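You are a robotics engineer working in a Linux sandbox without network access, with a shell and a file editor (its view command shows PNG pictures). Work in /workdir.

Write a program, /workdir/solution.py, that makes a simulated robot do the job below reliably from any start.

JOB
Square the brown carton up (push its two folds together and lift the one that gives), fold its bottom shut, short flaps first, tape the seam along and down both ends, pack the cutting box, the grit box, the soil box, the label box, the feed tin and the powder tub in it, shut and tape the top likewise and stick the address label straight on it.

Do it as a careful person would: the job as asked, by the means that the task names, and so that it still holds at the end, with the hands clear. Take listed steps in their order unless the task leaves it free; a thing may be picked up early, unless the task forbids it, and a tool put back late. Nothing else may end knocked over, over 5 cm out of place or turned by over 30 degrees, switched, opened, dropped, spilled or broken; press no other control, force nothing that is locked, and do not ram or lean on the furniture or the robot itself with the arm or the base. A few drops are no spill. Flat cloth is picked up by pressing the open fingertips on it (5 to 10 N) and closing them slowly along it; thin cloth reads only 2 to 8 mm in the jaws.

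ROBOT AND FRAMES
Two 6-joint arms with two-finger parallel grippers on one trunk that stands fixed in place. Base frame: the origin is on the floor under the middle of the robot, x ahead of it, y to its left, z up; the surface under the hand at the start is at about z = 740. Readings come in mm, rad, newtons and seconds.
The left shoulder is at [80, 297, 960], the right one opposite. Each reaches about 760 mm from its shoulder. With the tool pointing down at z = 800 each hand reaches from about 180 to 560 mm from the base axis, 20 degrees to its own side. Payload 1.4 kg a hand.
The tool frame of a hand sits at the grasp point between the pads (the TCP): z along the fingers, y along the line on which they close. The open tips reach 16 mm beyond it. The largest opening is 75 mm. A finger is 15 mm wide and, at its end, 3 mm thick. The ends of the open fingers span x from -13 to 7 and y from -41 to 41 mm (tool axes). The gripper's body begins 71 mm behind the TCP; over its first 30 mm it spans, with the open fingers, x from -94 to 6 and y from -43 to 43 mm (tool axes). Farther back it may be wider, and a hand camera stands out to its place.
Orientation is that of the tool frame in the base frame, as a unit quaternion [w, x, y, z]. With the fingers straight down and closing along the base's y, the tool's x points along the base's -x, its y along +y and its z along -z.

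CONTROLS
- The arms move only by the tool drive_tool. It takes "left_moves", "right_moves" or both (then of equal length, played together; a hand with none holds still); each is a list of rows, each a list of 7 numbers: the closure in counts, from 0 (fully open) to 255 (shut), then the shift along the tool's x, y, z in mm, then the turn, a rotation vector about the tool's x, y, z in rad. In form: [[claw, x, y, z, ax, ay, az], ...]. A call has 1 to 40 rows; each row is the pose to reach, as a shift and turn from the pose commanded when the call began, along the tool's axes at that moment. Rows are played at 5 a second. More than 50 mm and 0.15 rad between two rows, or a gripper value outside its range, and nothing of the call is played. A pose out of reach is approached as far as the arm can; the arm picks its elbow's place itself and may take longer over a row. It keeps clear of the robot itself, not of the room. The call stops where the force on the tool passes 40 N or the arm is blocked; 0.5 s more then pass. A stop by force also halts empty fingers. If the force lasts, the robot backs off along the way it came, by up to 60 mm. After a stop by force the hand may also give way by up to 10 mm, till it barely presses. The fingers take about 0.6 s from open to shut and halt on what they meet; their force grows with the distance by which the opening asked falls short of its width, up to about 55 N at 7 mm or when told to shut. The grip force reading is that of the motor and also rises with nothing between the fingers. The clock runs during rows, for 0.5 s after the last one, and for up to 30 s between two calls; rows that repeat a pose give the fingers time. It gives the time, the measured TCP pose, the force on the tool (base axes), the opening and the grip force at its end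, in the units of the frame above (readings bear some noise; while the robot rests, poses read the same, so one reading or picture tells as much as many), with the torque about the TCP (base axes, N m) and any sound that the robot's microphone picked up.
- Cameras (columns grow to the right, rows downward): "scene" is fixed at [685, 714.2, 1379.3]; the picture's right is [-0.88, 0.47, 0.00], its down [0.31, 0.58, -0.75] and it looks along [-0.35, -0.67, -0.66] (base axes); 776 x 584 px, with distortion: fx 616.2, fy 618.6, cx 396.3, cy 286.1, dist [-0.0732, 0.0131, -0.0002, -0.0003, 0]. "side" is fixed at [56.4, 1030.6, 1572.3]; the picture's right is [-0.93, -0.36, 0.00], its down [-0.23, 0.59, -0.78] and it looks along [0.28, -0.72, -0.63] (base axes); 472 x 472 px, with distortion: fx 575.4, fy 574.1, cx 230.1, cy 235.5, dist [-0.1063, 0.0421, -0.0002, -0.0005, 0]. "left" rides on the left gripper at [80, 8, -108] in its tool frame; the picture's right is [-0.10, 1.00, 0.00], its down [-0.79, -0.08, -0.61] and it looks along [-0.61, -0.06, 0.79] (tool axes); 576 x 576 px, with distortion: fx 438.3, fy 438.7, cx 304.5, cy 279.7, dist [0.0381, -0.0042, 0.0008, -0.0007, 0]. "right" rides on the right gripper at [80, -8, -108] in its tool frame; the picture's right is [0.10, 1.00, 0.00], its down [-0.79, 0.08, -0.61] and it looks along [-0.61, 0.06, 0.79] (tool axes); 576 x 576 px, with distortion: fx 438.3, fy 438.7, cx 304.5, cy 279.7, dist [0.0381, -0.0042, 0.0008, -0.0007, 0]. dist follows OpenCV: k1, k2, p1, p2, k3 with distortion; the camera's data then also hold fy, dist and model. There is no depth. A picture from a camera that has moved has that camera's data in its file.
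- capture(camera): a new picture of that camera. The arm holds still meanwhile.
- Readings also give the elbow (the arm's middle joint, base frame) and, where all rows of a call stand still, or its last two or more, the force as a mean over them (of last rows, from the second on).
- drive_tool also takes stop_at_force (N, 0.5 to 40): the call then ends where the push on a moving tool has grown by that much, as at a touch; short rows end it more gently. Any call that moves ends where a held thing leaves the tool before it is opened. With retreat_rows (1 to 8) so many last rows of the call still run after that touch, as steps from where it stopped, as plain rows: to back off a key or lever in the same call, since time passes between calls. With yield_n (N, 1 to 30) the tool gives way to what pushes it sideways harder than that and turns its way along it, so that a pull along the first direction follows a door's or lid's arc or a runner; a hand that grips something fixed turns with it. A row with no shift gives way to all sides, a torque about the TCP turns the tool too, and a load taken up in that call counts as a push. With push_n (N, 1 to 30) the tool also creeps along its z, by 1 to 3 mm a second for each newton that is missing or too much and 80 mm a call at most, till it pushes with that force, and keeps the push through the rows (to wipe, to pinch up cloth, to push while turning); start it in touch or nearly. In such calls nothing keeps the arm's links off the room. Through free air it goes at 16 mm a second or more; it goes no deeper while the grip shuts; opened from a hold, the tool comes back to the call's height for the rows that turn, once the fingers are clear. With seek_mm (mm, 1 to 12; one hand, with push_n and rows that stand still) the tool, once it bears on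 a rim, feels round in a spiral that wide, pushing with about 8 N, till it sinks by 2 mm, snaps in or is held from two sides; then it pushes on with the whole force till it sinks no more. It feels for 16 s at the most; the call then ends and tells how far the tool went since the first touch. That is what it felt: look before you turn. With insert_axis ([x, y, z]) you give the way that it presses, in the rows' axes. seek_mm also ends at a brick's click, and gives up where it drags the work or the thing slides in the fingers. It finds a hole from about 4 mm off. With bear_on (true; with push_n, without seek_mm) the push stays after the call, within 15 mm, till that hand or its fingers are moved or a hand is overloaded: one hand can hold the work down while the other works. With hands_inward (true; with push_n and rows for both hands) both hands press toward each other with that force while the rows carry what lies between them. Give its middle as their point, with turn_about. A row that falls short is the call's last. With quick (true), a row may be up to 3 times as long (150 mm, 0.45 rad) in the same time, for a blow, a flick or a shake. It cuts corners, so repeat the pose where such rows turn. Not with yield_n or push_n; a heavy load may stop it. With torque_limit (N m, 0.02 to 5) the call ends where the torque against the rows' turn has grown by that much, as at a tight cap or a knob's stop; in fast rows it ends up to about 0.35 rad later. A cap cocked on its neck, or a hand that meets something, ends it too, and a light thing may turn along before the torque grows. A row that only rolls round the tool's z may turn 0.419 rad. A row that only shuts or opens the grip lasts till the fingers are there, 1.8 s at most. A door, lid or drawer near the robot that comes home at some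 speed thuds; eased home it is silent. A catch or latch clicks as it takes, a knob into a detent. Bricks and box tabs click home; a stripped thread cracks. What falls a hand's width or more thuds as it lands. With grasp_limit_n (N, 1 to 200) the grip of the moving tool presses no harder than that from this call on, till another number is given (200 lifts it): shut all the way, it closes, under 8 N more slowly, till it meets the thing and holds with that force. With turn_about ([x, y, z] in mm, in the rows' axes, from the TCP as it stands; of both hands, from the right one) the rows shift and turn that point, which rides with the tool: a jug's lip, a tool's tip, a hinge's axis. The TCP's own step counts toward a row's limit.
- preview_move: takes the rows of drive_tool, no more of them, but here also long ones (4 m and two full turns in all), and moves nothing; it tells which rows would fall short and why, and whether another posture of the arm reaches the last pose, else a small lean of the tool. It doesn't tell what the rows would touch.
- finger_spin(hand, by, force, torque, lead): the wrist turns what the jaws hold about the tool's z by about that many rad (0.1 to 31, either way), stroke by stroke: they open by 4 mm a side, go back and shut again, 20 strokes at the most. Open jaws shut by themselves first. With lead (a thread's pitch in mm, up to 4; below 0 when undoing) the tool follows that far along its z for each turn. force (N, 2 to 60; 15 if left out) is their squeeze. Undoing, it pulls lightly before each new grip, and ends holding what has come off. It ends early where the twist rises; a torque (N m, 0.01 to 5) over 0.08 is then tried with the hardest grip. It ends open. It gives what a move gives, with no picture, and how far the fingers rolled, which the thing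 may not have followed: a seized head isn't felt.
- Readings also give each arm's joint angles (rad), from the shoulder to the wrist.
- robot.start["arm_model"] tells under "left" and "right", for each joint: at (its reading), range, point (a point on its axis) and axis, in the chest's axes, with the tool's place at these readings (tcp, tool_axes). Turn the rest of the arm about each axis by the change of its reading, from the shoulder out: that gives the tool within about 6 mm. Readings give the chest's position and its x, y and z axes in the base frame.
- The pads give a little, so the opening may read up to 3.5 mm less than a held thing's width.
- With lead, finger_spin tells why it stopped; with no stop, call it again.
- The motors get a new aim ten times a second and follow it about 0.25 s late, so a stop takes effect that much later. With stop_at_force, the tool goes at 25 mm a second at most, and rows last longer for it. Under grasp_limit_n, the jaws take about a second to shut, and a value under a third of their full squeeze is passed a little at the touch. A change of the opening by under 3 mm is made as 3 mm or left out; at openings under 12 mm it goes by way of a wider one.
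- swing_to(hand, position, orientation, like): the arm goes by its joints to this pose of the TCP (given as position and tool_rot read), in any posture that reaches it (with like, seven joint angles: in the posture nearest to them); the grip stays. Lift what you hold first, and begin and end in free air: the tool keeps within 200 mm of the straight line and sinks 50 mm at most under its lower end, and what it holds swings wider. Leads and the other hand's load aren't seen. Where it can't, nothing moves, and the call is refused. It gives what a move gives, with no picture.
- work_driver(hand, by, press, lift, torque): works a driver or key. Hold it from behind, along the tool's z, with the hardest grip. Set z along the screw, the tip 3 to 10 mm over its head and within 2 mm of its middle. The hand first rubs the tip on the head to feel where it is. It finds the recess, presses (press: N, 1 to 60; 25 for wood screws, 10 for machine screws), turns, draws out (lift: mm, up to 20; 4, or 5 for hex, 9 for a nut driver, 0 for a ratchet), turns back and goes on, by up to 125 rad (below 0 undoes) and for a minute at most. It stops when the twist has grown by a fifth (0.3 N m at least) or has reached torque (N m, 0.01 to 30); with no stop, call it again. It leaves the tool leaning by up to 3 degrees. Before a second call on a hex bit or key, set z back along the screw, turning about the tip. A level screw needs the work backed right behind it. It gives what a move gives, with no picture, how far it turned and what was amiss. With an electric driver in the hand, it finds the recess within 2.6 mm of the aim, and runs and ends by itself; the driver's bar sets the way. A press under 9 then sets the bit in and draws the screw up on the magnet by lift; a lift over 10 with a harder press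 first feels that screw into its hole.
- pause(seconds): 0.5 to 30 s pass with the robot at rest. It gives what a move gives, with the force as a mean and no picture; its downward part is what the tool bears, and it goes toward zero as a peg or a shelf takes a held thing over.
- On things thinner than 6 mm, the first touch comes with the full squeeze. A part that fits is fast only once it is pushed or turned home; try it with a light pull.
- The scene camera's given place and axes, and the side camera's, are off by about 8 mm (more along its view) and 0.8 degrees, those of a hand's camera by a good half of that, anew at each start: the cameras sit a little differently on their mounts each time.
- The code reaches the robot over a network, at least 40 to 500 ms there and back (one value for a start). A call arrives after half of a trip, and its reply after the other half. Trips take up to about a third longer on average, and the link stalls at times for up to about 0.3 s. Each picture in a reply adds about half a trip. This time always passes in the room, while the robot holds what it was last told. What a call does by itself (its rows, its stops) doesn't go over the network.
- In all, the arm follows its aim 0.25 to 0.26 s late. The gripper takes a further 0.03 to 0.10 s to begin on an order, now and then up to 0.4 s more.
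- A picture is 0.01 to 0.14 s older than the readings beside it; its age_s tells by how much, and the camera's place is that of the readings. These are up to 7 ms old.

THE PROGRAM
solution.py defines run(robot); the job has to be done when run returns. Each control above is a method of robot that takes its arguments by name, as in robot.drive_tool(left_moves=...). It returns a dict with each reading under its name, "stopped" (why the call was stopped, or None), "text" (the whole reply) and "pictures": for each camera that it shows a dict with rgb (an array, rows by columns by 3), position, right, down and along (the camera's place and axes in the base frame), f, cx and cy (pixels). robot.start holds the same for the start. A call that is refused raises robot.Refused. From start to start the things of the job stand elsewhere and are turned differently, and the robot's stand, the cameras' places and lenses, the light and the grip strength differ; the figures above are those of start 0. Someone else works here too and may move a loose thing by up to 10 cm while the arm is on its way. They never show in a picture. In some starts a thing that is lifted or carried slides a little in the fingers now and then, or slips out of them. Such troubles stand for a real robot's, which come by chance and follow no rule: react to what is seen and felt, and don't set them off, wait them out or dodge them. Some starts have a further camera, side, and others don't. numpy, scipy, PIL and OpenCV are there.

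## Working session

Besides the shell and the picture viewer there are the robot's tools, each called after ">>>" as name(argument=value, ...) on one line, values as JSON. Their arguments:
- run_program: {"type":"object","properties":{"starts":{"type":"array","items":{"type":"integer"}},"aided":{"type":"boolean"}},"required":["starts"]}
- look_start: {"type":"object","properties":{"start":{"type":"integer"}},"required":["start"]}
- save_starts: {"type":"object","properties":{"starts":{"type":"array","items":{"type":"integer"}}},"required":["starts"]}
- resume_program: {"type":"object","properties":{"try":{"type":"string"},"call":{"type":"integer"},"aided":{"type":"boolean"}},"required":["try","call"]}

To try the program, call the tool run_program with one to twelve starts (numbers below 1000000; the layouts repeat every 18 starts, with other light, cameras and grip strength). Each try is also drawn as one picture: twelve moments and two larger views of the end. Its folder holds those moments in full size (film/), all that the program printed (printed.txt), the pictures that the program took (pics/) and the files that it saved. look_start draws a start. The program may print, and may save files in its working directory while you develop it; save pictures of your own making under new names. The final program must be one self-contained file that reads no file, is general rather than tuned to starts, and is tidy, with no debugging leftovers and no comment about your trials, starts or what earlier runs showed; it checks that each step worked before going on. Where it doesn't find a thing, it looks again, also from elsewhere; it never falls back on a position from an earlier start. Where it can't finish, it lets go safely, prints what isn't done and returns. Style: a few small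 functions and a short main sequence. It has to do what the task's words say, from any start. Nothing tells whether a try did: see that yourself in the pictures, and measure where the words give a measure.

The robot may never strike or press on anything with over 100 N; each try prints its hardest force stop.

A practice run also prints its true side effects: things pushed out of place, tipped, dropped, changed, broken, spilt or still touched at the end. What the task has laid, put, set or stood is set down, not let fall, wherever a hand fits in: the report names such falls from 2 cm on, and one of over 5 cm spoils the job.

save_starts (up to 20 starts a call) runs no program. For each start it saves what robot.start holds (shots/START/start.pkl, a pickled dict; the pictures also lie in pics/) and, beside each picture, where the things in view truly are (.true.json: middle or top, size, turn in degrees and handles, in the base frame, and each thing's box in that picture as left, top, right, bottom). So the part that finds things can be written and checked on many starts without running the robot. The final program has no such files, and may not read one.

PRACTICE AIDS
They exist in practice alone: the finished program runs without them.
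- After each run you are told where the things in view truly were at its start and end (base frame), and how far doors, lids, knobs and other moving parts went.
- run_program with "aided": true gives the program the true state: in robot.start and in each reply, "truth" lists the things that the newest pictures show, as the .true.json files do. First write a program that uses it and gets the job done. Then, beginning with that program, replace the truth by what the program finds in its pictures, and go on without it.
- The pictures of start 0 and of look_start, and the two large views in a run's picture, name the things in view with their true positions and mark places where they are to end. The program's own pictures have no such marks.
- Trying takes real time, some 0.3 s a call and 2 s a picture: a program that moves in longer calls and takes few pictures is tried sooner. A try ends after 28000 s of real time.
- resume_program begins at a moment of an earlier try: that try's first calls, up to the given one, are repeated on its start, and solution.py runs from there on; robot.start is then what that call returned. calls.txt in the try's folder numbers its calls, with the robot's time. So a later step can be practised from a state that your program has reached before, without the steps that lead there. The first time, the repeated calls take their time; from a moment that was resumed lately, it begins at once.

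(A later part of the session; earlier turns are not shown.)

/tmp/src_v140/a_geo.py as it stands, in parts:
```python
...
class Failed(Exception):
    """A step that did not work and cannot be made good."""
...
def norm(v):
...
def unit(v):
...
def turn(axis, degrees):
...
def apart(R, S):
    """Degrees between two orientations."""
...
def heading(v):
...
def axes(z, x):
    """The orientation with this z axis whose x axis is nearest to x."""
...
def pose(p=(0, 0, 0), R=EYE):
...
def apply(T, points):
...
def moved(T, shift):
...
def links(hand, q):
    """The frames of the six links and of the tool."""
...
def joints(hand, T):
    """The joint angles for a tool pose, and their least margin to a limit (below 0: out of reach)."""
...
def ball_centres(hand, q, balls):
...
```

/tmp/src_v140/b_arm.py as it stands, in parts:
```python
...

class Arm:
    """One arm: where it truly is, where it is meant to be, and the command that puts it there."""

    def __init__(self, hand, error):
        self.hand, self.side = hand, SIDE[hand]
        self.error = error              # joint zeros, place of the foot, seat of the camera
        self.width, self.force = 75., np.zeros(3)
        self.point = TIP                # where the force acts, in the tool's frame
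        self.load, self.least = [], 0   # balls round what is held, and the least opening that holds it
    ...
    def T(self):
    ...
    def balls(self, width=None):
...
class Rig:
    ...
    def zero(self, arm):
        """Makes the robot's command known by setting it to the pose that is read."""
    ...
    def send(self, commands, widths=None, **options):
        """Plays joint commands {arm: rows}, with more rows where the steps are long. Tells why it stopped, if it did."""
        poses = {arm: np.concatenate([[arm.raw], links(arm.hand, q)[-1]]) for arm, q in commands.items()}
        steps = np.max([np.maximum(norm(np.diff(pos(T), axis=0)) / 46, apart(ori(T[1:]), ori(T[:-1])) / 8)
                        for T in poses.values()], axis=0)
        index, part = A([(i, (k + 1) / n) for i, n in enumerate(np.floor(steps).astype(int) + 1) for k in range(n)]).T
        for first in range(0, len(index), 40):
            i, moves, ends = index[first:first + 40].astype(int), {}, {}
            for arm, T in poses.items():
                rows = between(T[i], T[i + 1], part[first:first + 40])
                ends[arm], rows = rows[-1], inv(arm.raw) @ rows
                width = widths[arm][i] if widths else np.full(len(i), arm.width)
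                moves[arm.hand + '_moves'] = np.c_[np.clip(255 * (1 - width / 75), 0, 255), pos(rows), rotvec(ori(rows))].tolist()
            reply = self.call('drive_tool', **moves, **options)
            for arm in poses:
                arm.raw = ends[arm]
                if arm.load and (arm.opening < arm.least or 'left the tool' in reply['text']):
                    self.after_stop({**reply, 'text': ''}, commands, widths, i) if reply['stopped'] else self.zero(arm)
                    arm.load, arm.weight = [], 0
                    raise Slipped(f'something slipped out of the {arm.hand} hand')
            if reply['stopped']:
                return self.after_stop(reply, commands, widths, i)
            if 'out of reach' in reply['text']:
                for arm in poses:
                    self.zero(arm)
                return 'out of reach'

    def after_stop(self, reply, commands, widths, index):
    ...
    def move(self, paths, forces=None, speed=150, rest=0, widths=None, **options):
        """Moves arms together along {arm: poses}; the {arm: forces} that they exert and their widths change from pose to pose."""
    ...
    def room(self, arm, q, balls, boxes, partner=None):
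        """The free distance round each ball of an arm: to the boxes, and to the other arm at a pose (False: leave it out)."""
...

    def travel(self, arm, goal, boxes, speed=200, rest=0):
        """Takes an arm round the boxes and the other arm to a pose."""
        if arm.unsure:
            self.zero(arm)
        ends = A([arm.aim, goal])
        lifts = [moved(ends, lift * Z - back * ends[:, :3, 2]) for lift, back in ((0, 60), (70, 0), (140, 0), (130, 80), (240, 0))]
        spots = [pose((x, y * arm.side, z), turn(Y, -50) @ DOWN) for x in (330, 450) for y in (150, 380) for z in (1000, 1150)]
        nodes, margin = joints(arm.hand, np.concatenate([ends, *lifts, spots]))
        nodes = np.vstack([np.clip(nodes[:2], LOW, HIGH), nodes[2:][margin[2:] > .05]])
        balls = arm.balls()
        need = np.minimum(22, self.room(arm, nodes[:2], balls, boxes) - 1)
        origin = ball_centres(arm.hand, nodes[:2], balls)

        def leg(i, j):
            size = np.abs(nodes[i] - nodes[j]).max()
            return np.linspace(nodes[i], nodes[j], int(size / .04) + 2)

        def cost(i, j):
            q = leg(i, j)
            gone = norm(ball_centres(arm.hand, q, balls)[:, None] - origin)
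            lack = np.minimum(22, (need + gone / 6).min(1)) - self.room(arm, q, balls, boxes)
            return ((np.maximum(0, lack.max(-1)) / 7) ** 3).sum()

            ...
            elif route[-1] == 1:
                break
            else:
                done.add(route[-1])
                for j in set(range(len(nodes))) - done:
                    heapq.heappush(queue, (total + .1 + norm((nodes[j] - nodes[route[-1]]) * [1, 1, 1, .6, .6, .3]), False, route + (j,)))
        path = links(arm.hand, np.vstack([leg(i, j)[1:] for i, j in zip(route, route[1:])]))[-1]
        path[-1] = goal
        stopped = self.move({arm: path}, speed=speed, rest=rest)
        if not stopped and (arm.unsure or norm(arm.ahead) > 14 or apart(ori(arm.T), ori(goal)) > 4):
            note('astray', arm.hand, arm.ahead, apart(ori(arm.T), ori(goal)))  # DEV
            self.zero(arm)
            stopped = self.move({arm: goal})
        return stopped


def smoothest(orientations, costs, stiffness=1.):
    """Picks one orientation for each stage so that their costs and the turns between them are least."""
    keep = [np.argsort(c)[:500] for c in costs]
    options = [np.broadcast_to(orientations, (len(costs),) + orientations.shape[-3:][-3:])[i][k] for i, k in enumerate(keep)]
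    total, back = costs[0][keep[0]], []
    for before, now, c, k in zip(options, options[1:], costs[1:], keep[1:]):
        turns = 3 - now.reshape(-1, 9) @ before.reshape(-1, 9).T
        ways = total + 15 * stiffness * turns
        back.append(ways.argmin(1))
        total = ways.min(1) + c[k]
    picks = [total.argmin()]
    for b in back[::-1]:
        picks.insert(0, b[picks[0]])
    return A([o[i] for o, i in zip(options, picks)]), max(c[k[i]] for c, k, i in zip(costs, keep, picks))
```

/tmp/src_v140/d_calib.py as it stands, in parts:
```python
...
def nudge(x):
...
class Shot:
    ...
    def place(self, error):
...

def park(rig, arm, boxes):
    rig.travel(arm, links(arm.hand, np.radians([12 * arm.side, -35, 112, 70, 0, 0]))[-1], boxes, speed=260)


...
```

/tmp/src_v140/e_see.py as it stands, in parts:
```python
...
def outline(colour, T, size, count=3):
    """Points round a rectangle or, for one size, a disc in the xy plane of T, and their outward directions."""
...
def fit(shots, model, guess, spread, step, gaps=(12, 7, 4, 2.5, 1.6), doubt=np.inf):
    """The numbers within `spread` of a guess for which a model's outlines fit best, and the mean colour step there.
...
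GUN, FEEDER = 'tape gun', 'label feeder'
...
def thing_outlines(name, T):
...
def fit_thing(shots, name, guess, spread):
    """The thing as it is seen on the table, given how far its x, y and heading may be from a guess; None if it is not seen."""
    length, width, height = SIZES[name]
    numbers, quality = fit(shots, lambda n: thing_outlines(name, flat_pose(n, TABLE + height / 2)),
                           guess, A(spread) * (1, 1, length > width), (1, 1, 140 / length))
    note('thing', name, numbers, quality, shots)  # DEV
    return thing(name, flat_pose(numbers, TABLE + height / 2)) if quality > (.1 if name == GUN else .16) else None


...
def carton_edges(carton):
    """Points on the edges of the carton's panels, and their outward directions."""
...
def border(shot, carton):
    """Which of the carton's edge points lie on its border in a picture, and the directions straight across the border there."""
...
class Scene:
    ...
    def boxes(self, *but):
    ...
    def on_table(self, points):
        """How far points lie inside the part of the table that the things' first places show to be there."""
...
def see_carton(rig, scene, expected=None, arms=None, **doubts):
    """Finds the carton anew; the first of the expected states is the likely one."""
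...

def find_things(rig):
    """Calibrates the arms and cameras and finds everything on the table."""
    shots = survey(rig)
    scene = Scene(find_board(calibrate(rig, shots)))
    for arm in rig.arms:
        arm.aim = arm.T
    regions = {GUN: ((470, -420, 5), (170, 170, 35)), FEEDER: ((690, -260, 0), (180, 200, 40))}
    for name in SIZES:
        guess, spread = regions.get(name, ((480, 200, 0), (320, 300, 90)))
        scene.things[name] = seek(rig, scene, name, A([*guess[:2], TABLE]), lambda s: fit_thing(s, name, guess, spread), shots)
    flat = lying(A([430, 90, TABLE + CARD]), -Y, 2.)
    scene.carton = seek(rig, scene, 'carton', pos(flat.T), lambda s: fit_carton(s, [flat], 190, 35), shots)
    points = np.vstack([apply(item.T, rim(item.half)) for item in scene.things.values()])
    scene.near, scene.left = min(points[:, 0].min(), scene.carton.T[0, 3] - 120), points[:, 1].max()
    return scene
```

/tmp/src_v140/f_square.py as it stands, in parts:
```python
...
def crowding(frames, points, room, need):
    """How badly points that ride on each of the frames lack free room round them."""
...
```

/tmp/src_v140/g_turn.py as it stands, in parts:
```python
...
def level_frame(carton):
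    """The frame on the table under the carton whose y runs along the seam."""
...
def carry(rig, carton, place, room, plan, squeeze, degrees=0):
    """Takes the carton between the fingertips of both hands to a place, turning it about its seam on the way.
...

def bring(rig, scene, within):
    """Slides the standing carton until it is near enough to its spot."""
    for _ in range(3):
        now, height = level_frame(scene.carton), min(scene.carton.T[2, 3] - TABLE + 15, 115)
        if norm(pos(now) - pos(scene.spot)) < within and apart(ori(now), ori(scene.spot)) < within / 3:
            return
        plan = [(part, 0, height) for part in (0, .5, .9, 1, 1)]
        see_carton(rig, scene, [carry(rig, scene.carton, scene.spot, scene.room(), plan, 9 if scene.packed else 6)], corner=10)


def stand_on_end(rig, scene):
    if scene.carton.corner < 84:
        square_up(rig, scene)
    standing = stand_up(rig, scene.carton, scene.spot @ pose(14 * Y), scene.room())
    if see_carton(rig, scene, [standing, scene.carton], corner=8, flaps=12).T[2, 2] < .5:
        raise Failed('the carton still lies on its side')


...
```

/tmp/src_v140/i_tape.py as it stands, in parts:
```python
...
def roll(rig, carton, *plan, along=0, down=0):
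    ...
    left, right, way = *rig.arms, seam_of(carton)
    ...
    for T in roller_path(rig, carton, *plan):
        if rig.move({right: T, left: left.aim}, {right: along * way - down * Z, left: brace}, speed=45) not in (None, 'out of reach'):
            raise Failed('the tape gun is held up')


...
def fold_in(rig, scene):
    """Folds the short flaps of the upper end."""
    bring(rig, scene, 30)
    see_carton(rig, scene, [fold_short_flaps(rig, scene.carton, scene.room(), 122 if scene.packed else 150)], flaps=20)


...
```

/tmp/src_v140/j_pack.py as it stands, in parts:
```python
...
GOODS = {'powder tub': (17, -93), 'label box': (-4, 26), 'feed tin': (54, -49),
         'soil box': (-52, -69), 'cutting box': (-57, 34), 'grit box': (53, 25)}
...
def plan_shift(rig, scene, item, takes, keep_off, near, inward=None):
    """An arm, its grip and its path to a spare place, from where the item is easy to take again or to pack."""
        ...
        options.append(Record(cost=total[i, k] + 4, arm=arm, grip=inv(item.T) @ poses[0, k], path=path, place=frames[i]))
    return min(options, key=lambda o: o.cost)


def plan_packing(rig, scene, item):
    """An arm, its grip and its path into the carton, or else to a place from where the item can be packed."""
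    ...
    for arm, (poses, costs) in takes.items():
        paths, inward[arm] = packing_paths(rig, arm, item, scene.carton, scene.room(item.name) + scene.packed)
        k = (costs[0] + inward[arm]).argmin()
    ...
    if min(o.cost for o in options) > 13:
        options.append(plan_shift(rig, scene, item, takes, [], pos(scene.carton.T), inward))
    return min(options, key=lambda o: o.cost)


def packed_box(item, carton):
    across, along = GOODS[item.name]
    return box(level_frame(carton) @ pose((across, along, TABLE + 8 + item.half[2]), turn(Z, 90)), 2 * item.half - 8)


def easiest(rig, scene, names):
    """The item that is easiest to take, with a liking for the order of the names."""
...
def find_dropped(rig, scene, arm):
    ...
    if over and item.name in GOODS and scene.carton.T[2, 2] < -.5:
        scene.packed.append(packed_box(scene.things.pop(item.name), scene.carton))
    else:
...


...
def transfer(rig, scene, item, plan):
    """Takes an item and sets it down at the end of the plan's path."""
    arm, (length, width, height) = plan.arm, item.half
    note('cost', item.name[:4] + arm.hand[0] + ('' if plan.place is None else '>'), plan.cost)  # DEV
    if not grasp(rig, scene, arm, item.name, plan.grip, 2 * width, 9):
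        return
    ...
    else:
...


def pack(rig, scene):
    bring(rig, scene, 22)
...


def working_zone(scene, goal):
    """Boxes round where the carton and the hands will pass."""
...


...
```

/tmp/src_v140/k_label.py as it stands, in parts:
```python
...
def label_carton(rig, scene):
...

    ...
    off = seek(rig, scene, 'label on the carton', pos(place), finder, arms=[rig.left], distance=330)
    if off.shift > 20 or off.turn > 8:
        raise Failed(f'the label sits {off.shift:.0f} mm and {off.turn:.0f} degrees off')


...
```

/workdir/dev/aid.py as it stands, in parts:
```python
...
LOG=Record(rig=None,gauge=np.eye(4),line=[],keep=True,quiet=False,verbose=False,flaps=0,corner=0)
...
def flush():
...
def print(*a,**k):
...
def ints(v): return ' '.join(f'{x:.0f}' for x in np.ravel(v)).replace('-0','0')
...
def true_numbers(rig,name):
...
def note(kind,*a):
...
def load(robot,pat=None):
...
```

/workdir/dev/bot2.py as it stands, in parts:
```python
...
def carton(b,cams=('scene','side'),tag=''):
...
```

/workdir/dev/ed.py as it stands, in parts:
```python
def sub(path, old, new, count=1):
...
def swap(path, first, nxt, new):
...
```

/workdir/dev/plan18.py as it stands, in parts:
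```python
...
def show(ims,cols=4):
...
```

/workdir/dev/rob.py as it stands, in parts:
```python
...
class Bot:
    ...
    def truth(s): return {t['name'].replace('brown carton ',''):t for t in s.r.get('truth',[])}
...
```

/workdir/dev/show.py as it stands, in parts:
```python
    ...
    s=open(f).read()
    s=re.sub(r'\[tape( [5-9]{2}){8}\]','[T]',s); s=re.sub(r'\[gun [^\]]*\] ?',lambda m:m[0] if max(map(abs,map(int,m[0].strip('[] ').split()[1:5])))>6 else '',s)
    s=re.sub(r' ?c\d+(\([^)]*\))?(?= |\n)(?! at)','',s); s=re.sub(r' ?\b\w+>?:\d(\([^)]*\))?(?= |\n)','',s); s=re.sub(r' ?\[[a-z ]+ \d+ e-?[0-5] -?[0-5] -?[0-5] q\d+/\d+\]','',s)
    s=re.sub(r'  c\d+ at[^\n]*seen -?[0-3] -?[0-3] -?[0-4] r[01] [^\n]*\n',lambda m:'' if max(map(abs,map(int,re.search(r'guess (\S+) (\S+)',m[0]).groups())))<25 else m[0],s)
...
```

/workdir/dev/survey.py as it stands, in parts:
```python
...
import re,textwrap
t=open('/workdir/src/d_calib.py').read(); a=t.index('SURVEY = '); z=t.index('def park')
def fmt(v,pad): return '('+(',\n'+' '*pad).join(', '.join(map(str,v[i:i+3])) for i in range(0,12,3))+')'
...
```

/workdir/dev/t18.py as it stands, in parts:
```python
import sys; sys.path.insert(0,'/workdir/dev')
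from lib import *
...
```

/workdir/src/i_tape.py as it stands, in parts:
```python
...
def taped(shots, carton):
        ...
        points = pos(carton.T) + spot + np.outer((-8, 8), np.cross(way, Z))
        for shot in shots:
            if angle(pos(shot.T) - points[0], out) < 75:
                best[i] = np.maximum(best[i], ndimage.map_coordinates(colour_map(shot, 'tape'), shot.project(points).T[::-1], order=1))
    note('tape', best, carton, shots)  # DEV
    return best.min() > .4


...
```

View /workdir/pics/a.png

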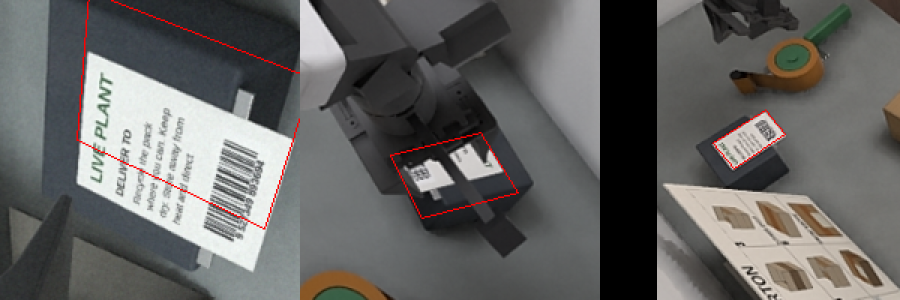

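```bash
cd /workdir; sed -n '/^SLOTS/p;/^class Shot/,/def clear/p' src/d_calib.py | cut -c1-170; grep -n "seat" src/d_calib.py | head -5; cat > /tmp/e.py <<'EOF'
import sys; sys.path.insert(0,'/workdir/dev')
from ed import *
sub('b_arm.py','''    def travel(self, arm, goal, boxes, speed=200, rest=0):
        """Takes an arm round the boxes and the other arm to a pose."""
        if arm.unsure:
            self.zero(arm)
        ends = A([arm.aim, goal])
''','''    def route(self, arm, start, goal, boxes):
        """The poses on the best way round the boxes and the other arm, and a cost that is over 10 where it grazes them."""
        ends = A([start, goal])
''')
swap('b_arm.py','''        stopped = self.move({arm: path}, speed=speed, rest=rest)''','def smoothest','''        return path, total

    def make_way(self, arm):
        """Draws an arm up and away from the other."""
        mine, theirs = [ball_centres(a.hand, joints(a.hand, a.aim)[0], a.balls()) for a in (arm, self.other(arm))]
        gaps = mine[:, None] - theirs
        away = unit((gaps / norm(gaps)[..., None] ** 5).sum((0, 1)))
        self.move({arm: moved(arm.aim, 50 * (away + arm.side * Y) * (1, 1, 0) + 40 * Z)})

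    def travel(self, arm, goal, boxes, speed=200, rest=0):
        """Takes an arm round the boxes and the other arm to a pose."""
        other = self.other(arm)
        for attempt in range(4):
            if arm.unsure:
                self.zero(arm)
            path, cost = self.route(arm, arm.aim, goal, boxes)
            note('cost', 'route' + arm.hand[0], cost * (cost > 12))  # DEV
            stopped = self.move({arm: path}, speed=speed, rest=rest)
            if not stopped and (arm.unsure or norm(arm.ahead) > 14 or apart(ori(arm.T), ori(goal)) > 4):
                note('astray', arm.hand, arm.ahead, apart(ori(arm.T), ori(goal)))  # DEV
                self.zero(arm)
                stopped = self.move({arm: goal})
            if norm(pos(arm.T) - pos(goal)) < 40:
                return
            self.make_way(other if stopped == CROWDED and attempt % 2 and not other.force.any() else arm)
        raise Failed(f'the {arm.hand} arm does not get where it should')


''')
sub('b_arm.py','''                return 'out of reach'
''','''                return CROWDED if 'other arm' in reply['text'] else SHORT
''')
sub('b_arm.py','''class Arm:''','''SHORT, CROWDED = 'out of reach', 'the other arm is in the way'


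class Arm:''')
sub('i_tape.py',"not in (None, 'out of reach')","not in (None, SHORT, CROWDED)")
# packing
sub('j_pack.py','''    arm, (length, width, height) = plan.arm, item.half
''','''    arm, (length, width, height) = plan.arm, item.half
    park(rig, rig.other(arm), scene.boxes())
''')
sub('j_pack.py','''    return min(options, key=lambda o: o.cost)


def plan_packing''','''    return min(options, key=lambda o: o.cost + way_cost(rig, scene, item, o))


def way_cost(rig, scene, item, plan):
    """How hard it is for the plan's arm to get from its rest to the item and on from there."""
    over = moved(item.T @ plan.grip, 55 * Z)
    with standing_by(rig):
        return sum(min(40, rig.route(plan.arm, end, over, scene.boxes(item.name))[1] / 3) for end in (rest_pose(plan.arm), plan.path[0]))


def plan_packing''')
sub('j_pack.py','''    with standing_by(rig):
        return sum(min(40, rig.route(plan.arm, end, over, scene.boxes(item.name))[1] / 3) for end in (rest_pose(plan.arm), plan.path[0]))
''','''    ends = (rest_pose(plan.arm), plan.path[0])
    return sum(min(40, rig.route(plan.arm, end, over, scene.boxes(item.name), False)[1] / 3) for end in ends)
''')
sub('b_arm.py','def route(self, arm, start, goal, boxes):','def route(self, arm, start, goal, boxes, partner=None):')
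sub('b_arm.py','self.room(arm, nodes[:2], balls, boxes) - 1','self.room(arm, nodes[:2], balls, boxes, partner) - 1')
sub('b_arm.py','- self.room(arm, q, balls, boxes)\n','- self.room(arm, q, balls, boxes, partner)\n')
sub('d_calib.py','''def park(rig, arm, boxes):
    rig.travel(arm, links(arm.hand, np.radians([12 * arm.side, -35, 112, 70, 0, 0]))[-1], boxes, speed=260)
''','''def rest_pose(arm):
    return links(arm.hand, np.radians([12 * arm.side, -35, 112, 70, 0, 0]))[-1]


def park(rig, arm, boxes):
    if norm(pos(arm.aim) - pos(rest_pose(arm))) > 1:
        rig.travel(arm, rest_pose(arm), boxes, speed=260)
''')
sub('j_pack.py','''        options.append(plan_shift(rig, scene, item, takes, [], pos(scene.carton.T), inward))
    return min(options, key=lambda o: o.cost)
''','''        options.append(plan_shift(rig, scene, item, takes, [], pos(scene.carton.T), inward))
    return min(options, key=lambda o: o.cost + way_cost(rig, scene, item, o))
''')
swap('j_pack.py','def pack(','def working_zone','''def packing_spot(scene):
    """A free place near the carton's own from where the left hand reaches all of its floor."""
    frames = moved(scene.spot, A(list(itertools.product(range(-40, 21, 10), range(0, 81, 10), [0]))))
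    cost = norm(pos(frames) - pos(scene.spot)) / 40 + (np.maximum(0, norm(pos(frames) - (60, 300, 0)) - 478) / 12) ** 2
    cost += crowding(frames, rim(A([90, 125])), scene.room(*GOODS), 35) / 3 + crowding(frames, rim(A([90, 125])), scene.room(), 25)
    cost += crowding(frames, rim(A([90, 125])), [item for name, item in scene.things.items() if name in GOODS], 75) / 20
    return frames[(cost + (np.maximum(0, 105 - scene.on_table(pos(frames))) / 8) ** 2).argmin()]


def pack(rig, scene):
    for _ in range(14):
        names = [name for name in GOODS if name in scene.things]
        if not names:
            return
        bring(rig, scene, 22, packing_spot(scene))
        item = easiest(rig, scene, names)
        transfer(rig, scene, item, plan_packing(rig, scene, item))
        see_carton(rig, scene, shift=40, flaps=10)
    raise Failed('not all goods are packed')


''')
sub('j_pack.py','''def packed_box(item, carton):
    across, along = GOODS[item.name]
    return box(level_frame(carton) @ pose((across, along, TABLE + 8 + item.half[2]), turn(Z, 90)), 2 * item.half - 8)
''','''def packed_boxes(scene):
    frame = level_frame(scene.carton)
    return [box(frame @ pose((*GOODS[name], TABLE + 8 + SIZES[name][2] / 2), turn(Z, 90)), A(SIZES[name]) - 8) for name in scene.packed]
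''')
sub('j_pack.py','scene.room(item.name) + scene.packed','scene.room(item.name) + packed_boxes(scene)')
sub('j_pack.py','scene.packed.append(packed_box(scene.things.pop(item.name), scene.carton))','scene.packed.append(scene.things.pop(item.name).name)',0)
swap('g_turn.py','def bring','def stand_on_end','''def bring(rig, scene, within, spot=None):
    """Slides the standing carton until it is near enough to a spot, its own if none is given."""
    spot = scene.spot if spot is None else spot
    for _ in range(3):
        now, height = level_frame(scene.carton), min(scene.carton.T[2, 3] - TABLE + 15, 115)
        if norm(pos(now) - pos(spot)) < within and apart(ori(now), ori(spot)) < within / 3:
            return
        plan = [(part, 0, height) for part in (0, .5, .9, 1, 1)]
        see_carton(rig, scene, [carry(rig, scene.carton, spot, scene.room(), plan, 9 if scene.packed else 6)], corner=10)


''')
sub('i_tape.py','''    bring(rig, scene, 30)
''','''    bring(rig, scene, 24)
''')
EOF
python3 /tmp/e.py
```

```text
class Shot:
    """A picture, freed of distortion, with the place of its camera."""

    def __init__(self, rig, name, picture):
        self.name, self.error = name, rig.errors[name]
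        self.K = A([[picture['f'], 0, picture['cx']], [0, picture.get('fy', picture['f']), picture['cy']], [0, 0, 1]])
        maps = cv2.initUndistortRectifyMap(self.K, A(picture.get('dist', [0] * 5), float), None, self.K, picture['rgb'].shape[1::-1], cv2.CV_32F)
        self.rgb = cv2.remap(picture['rgb'], *maps, cv2.INTER_CUBIC, borderMode=cv2.BORDER_REPLICATE)
        self.seat = pose(picture['position'], np.column_stack([picture[k] for k in ('right', 'down', 'along')]))
        if name in HANDS:
            arm = getattr(rig, name)
            self.q, self.seat, self.opening = arm.bent, inv(arm.read) @ self.seat, arm.opening
            arm.seat = self.seat
        self.T = self.place(self.error)

    def place(self, error):
        if self.name not in HANDS:
            return self.seat @ nudge(error)
        return moved(links(self.name, self.q + error[..., :6])[-1], error[..., 6:9]) @ nudge(error[..., 9:]) @ self.seat

    def rays(self, pixels):
        return np.c_[pixels, np.ones(len(pixels))] @ inv(self.K).T

    def project(self, points):
        """Pixels of points; those behind the camera come out far beyond the picture."""
        M = (self.K @ inv(self.T)[:3]).astype(points.dtype)
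        local = (points.reshape(-1, 3) @ M[:, :3].T + M[:, 3]).reshape(points.shape)
        return local[..., :2] / np.maximum(local[..., 2:], 1)

    def clear(self):
SLOTS = {'left': slice(0, 15), 'right': slice(15, 30), 'scene': slice(30, 36), 'side': slice(36, 42)}
17:        self.seat = pose(picture['position'], np.column_stack([picture[k] for k in ('right', 'down', 'along')]))
20:            self.q, self.seat, self.opening = arm.bent, inv(arm.read) @ self.seat, arm.opening
21:            arm.seat = self.seat
26:            return self.seat @ nudge(error)
27:        return moved(links(self.name, self.q + error[..., :6])[-1], error[..., 6:9]) @ nudge(error[..., 9:]) @ self.seat
```

```bash
cd /workdir; grep -n -A3 "^def nudge" src/*.py; cat > /tmp/e.py <<'EOF'
import sys; sys.path.insert(0,'/workdir/dev')
from ed import *
sub('e_see.py','''def find_things(rig):''','''def align_camera(shot, scene):
    """Corrects a fixed camera's place by the outlines of the things, where features have left it off."""
    free, across, skin = border(shot, scene.carton)
    outlines = [('card', carton_edges(scene.carton)[0][free] + skin, across)]
    outlines += [part for name, item in scene.things.items() for part in thing_outlines(name, item.T)]

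    def model(n):
        back = shot.T @ inv(nudge(n)) @ inv(shot.T)
        return [(colour, apply(back[:, None], points), outs) for colour, points, outs in outlines]
    step = np.r_[3, 3, 4, A([1, 1, 3]) / 1200]
    change, quality = fit([shot], model, np.zeros(6), (0, 0, 0, .035, .035, .02), step, (12, 7))
    change, quality = fit([shot], model, change, 3 * step, step, (5, 3.5, 2.5, 2), 4 * step)
    note('align', shot.name, change[:3], 1000 * change[3:], 100 * quality)  # DEV
    if quality > .25:
        shot.error += change
        shot.T = shot.place(shot.error)


def refine_board(shots, board):
    """The board as its outline is seen."""
    face = board.T @ pose(-30 * X) @ pose(R=axes(X, Y))

    def varied(n):
        return pose(pos(face) + n[..., :3] * (1, 1, 0), turn(Z, n[..., 2]) @ ori(face))
    numbers, quality = fit(shots, lambda n: [outline('white', varied(n), (420, 297), 8)], np.zeros(3), (20, 130, 6), (1, 1, .3), (14, 8, 5, 3))
    note('board', numbers, 100 * quality)  # DEV
    return box(varied(numbers) @ pose(R=axes(X, Y).T) @ pose(30 * X), (60, 436, 304)) if quality > .12 else board


def find_things(rig):''')
sub('e_see.py','''    points = np.vstack([apply(item.T, rim(item.half)) for item in scene.things.values()])
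''','''    for shot in shots:
        if shot.name in rig.fixed:
            align_camera(shot, scene)
    scene.board = refine_board(shots, scene.board)
    points = np.vstack([apply(item.T, rim(item.half)) for item in scene.things.values()])
''')
EOF
python3 /tmp/e.py; cat > dev/t18.py <<'EOF'
import sys; sys.path.insert(0,'/workdir/dev')
from lib import *
for tag in sys.argv[1:]:
    rig,scene,i=load(None,tag+'_0_*'); LOG.keep=False; t=rig.truth.get('leaflet'); shots=scene.shots; s=tag[:2]
    def err(shot):
        L,LOG.rig=LOG.rig,None; e=[]
        for n,it in scene.things.items():
            f=fit_thing([shot],n,(*pos(it.T)[:2],heading(it.T[:3,0])),(35,35,5)); T=true_numbers(rig,n)
            if f and T is not None: e.append(norm(pos(f.T)[:2]-pos(T)[:2]))
        LOG.rig=L; return f'{np.median(e):.1f}'
    for shot in shots:
        if shot.name in rig.fixed:
            a=err(shot); align_camera(shot,scene); LOG.line[-1]=f'{shot.name} q{LOG.line[-1].split()[-1][:-1]} {a}>{err(shot)}'
    b=refine_board(shots,scene.board)
    if t: LOG.line.append('e '+ints(pos(b.T)[:2]-apply(rig.gauge,t['centre'])[:2])+f" {heading(b.T[:3,1])-float(t['yaw'])-180:.0f}")
    LOG.line.insert(0,s); flush()
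EOF
python3 dev/t18.py 09-2778 11-2441 08-3779 10-1868 12-2405 13-6671 > /tmp/o0 2>&1 & python3 dev/t18.py 01-5940 02-4418 06-665 00-6850 05-1048 03-515 > /tmp/o1 2>&1; wait; cat /tmp/o0 /tmp/o1 | tail -20
```

```text
src/d_calib.py:5:def nudge(x):
src/d_calib.py-6-    return pose(x[..., :3], rot(x[..., 3:6]))
src/d_calib.py-7-
src/d_calib.py-8-
    09 scene q44 1.9>1.8 side q36 21.4>2.1 [board -4 -8 1 62]
    11 scene q33 4.3>3.0 side q33 1.7>1.8 [board -7 68 0 66] e -1 0 0
    08 scene q52 1.4>1.3 side q43 2.1>1.8 [board -2 52 0 64] e -1 0 0
    10 scene q52 0.8>1.1 side q22 2.2>2.2 [board -3 -18 0 64] e 0 1 -0
    12 scene q43 2.7>2.3 side q43 1.1>0.9 [board -6 1 0 61] e -1 0 0
    13 scene q38 2.8>2.2 side q40 2.0>2.1 [board -9 -18 0 51]
    01 scene q48 1.1>1.5 side q39 1.8>0.7 [board -2 51 0 67] e 1 -1 -0
    02 scene q46 1.7>1.6 side q18 2.5>2.5 [board -5 -2 0 60] e 0 2 -0
    06 scene q45 2.0>1.7 side q38 2.1>1.8 [board -3 60 0 67] e 1 0 -0
    00 scene q49 2.1>1.5 side q37 2.1>1.5 [board -6 -7 0 63] e 0 1 -0
    05 scene q23 5.2>5.2 side q42 1.2>1.6 [board -6 2 0 57] e -1 0 0
    03 scene q46 1.2>1.0 side q42 2.8>1.4 [board -4 31 0 68] e 2 0 0
```

```bash
cd /workdir; cat > /tmp/e.py <<'EOF'
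import sys; sys.path.insert(0,'/workdir/dev')
from ed import *
sub('e_see.py','    if quality > .25:\n','    if quality > .15:\n')
sub('e_see.py','quality > (.1 if name == GUN else .16)','quality > {GUN: .1, FEEDER: .2}.get(name, .16)')
sub('k_label.py','''    if off.shift > 20 or off.turn > 8:
        raise Failed(f'the label sits {off.shift:.0f} mm and {off.turn:.0f} degrees off')
''','''    if off.shift > 25 or off.turn > 6:
        print(f'The label sits {off.shift:.0f} mm and {off.turn:.0f} degrees off; it cannot be moved again.')
''')
sub('/workdir/dev/show.py',"    s=re.sub(r'\\n(\\d+) \\w+ @'","""    s=re.sub(r'(left|right) hand the arm would meet the (other arm|robot.s body)',lambda m:m[1][0]+('-arm' if 'other' in m[2] else '-body'),s)
    s=re.sub(r'(\\[ahead [^\\]]*\\] ?){5}',lambda m:m[0] if max(abs(int(x)) for x in re.findall(r'(-?\\d+)\\]',m[0]))>10 else '',s); s=re.sub(r'(\\[(align|board)[^\\]]*\\] ?)|c55 at.*\\n|\\[wall -?\\d( -?\\d+ rip)?\\] ?|<\\d+ snap> ?| real.*|roll:\\d+\\(136 -57 48\\)| cams| y-?\\d+ worst','',s)
    s=re.sub(r'((<\\d+ [lr]-\\w+> ?){3})(<\\d+ [lr]-\\w+> ?)+',r'\\1.. ',s); s=re.sub(r'\\] \\[feel','',s)
    s=re.sub(r'\\n(\\d+) \\w+ @'""")
EOF
python3 /tmp/e.py; rm -f dev/log* dev/states/*_[1-9]_*0.pkl.none; python3 -c "
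import sys; sys.path.insert(0,'dev'); import lib"
```

```text
(no output)
```

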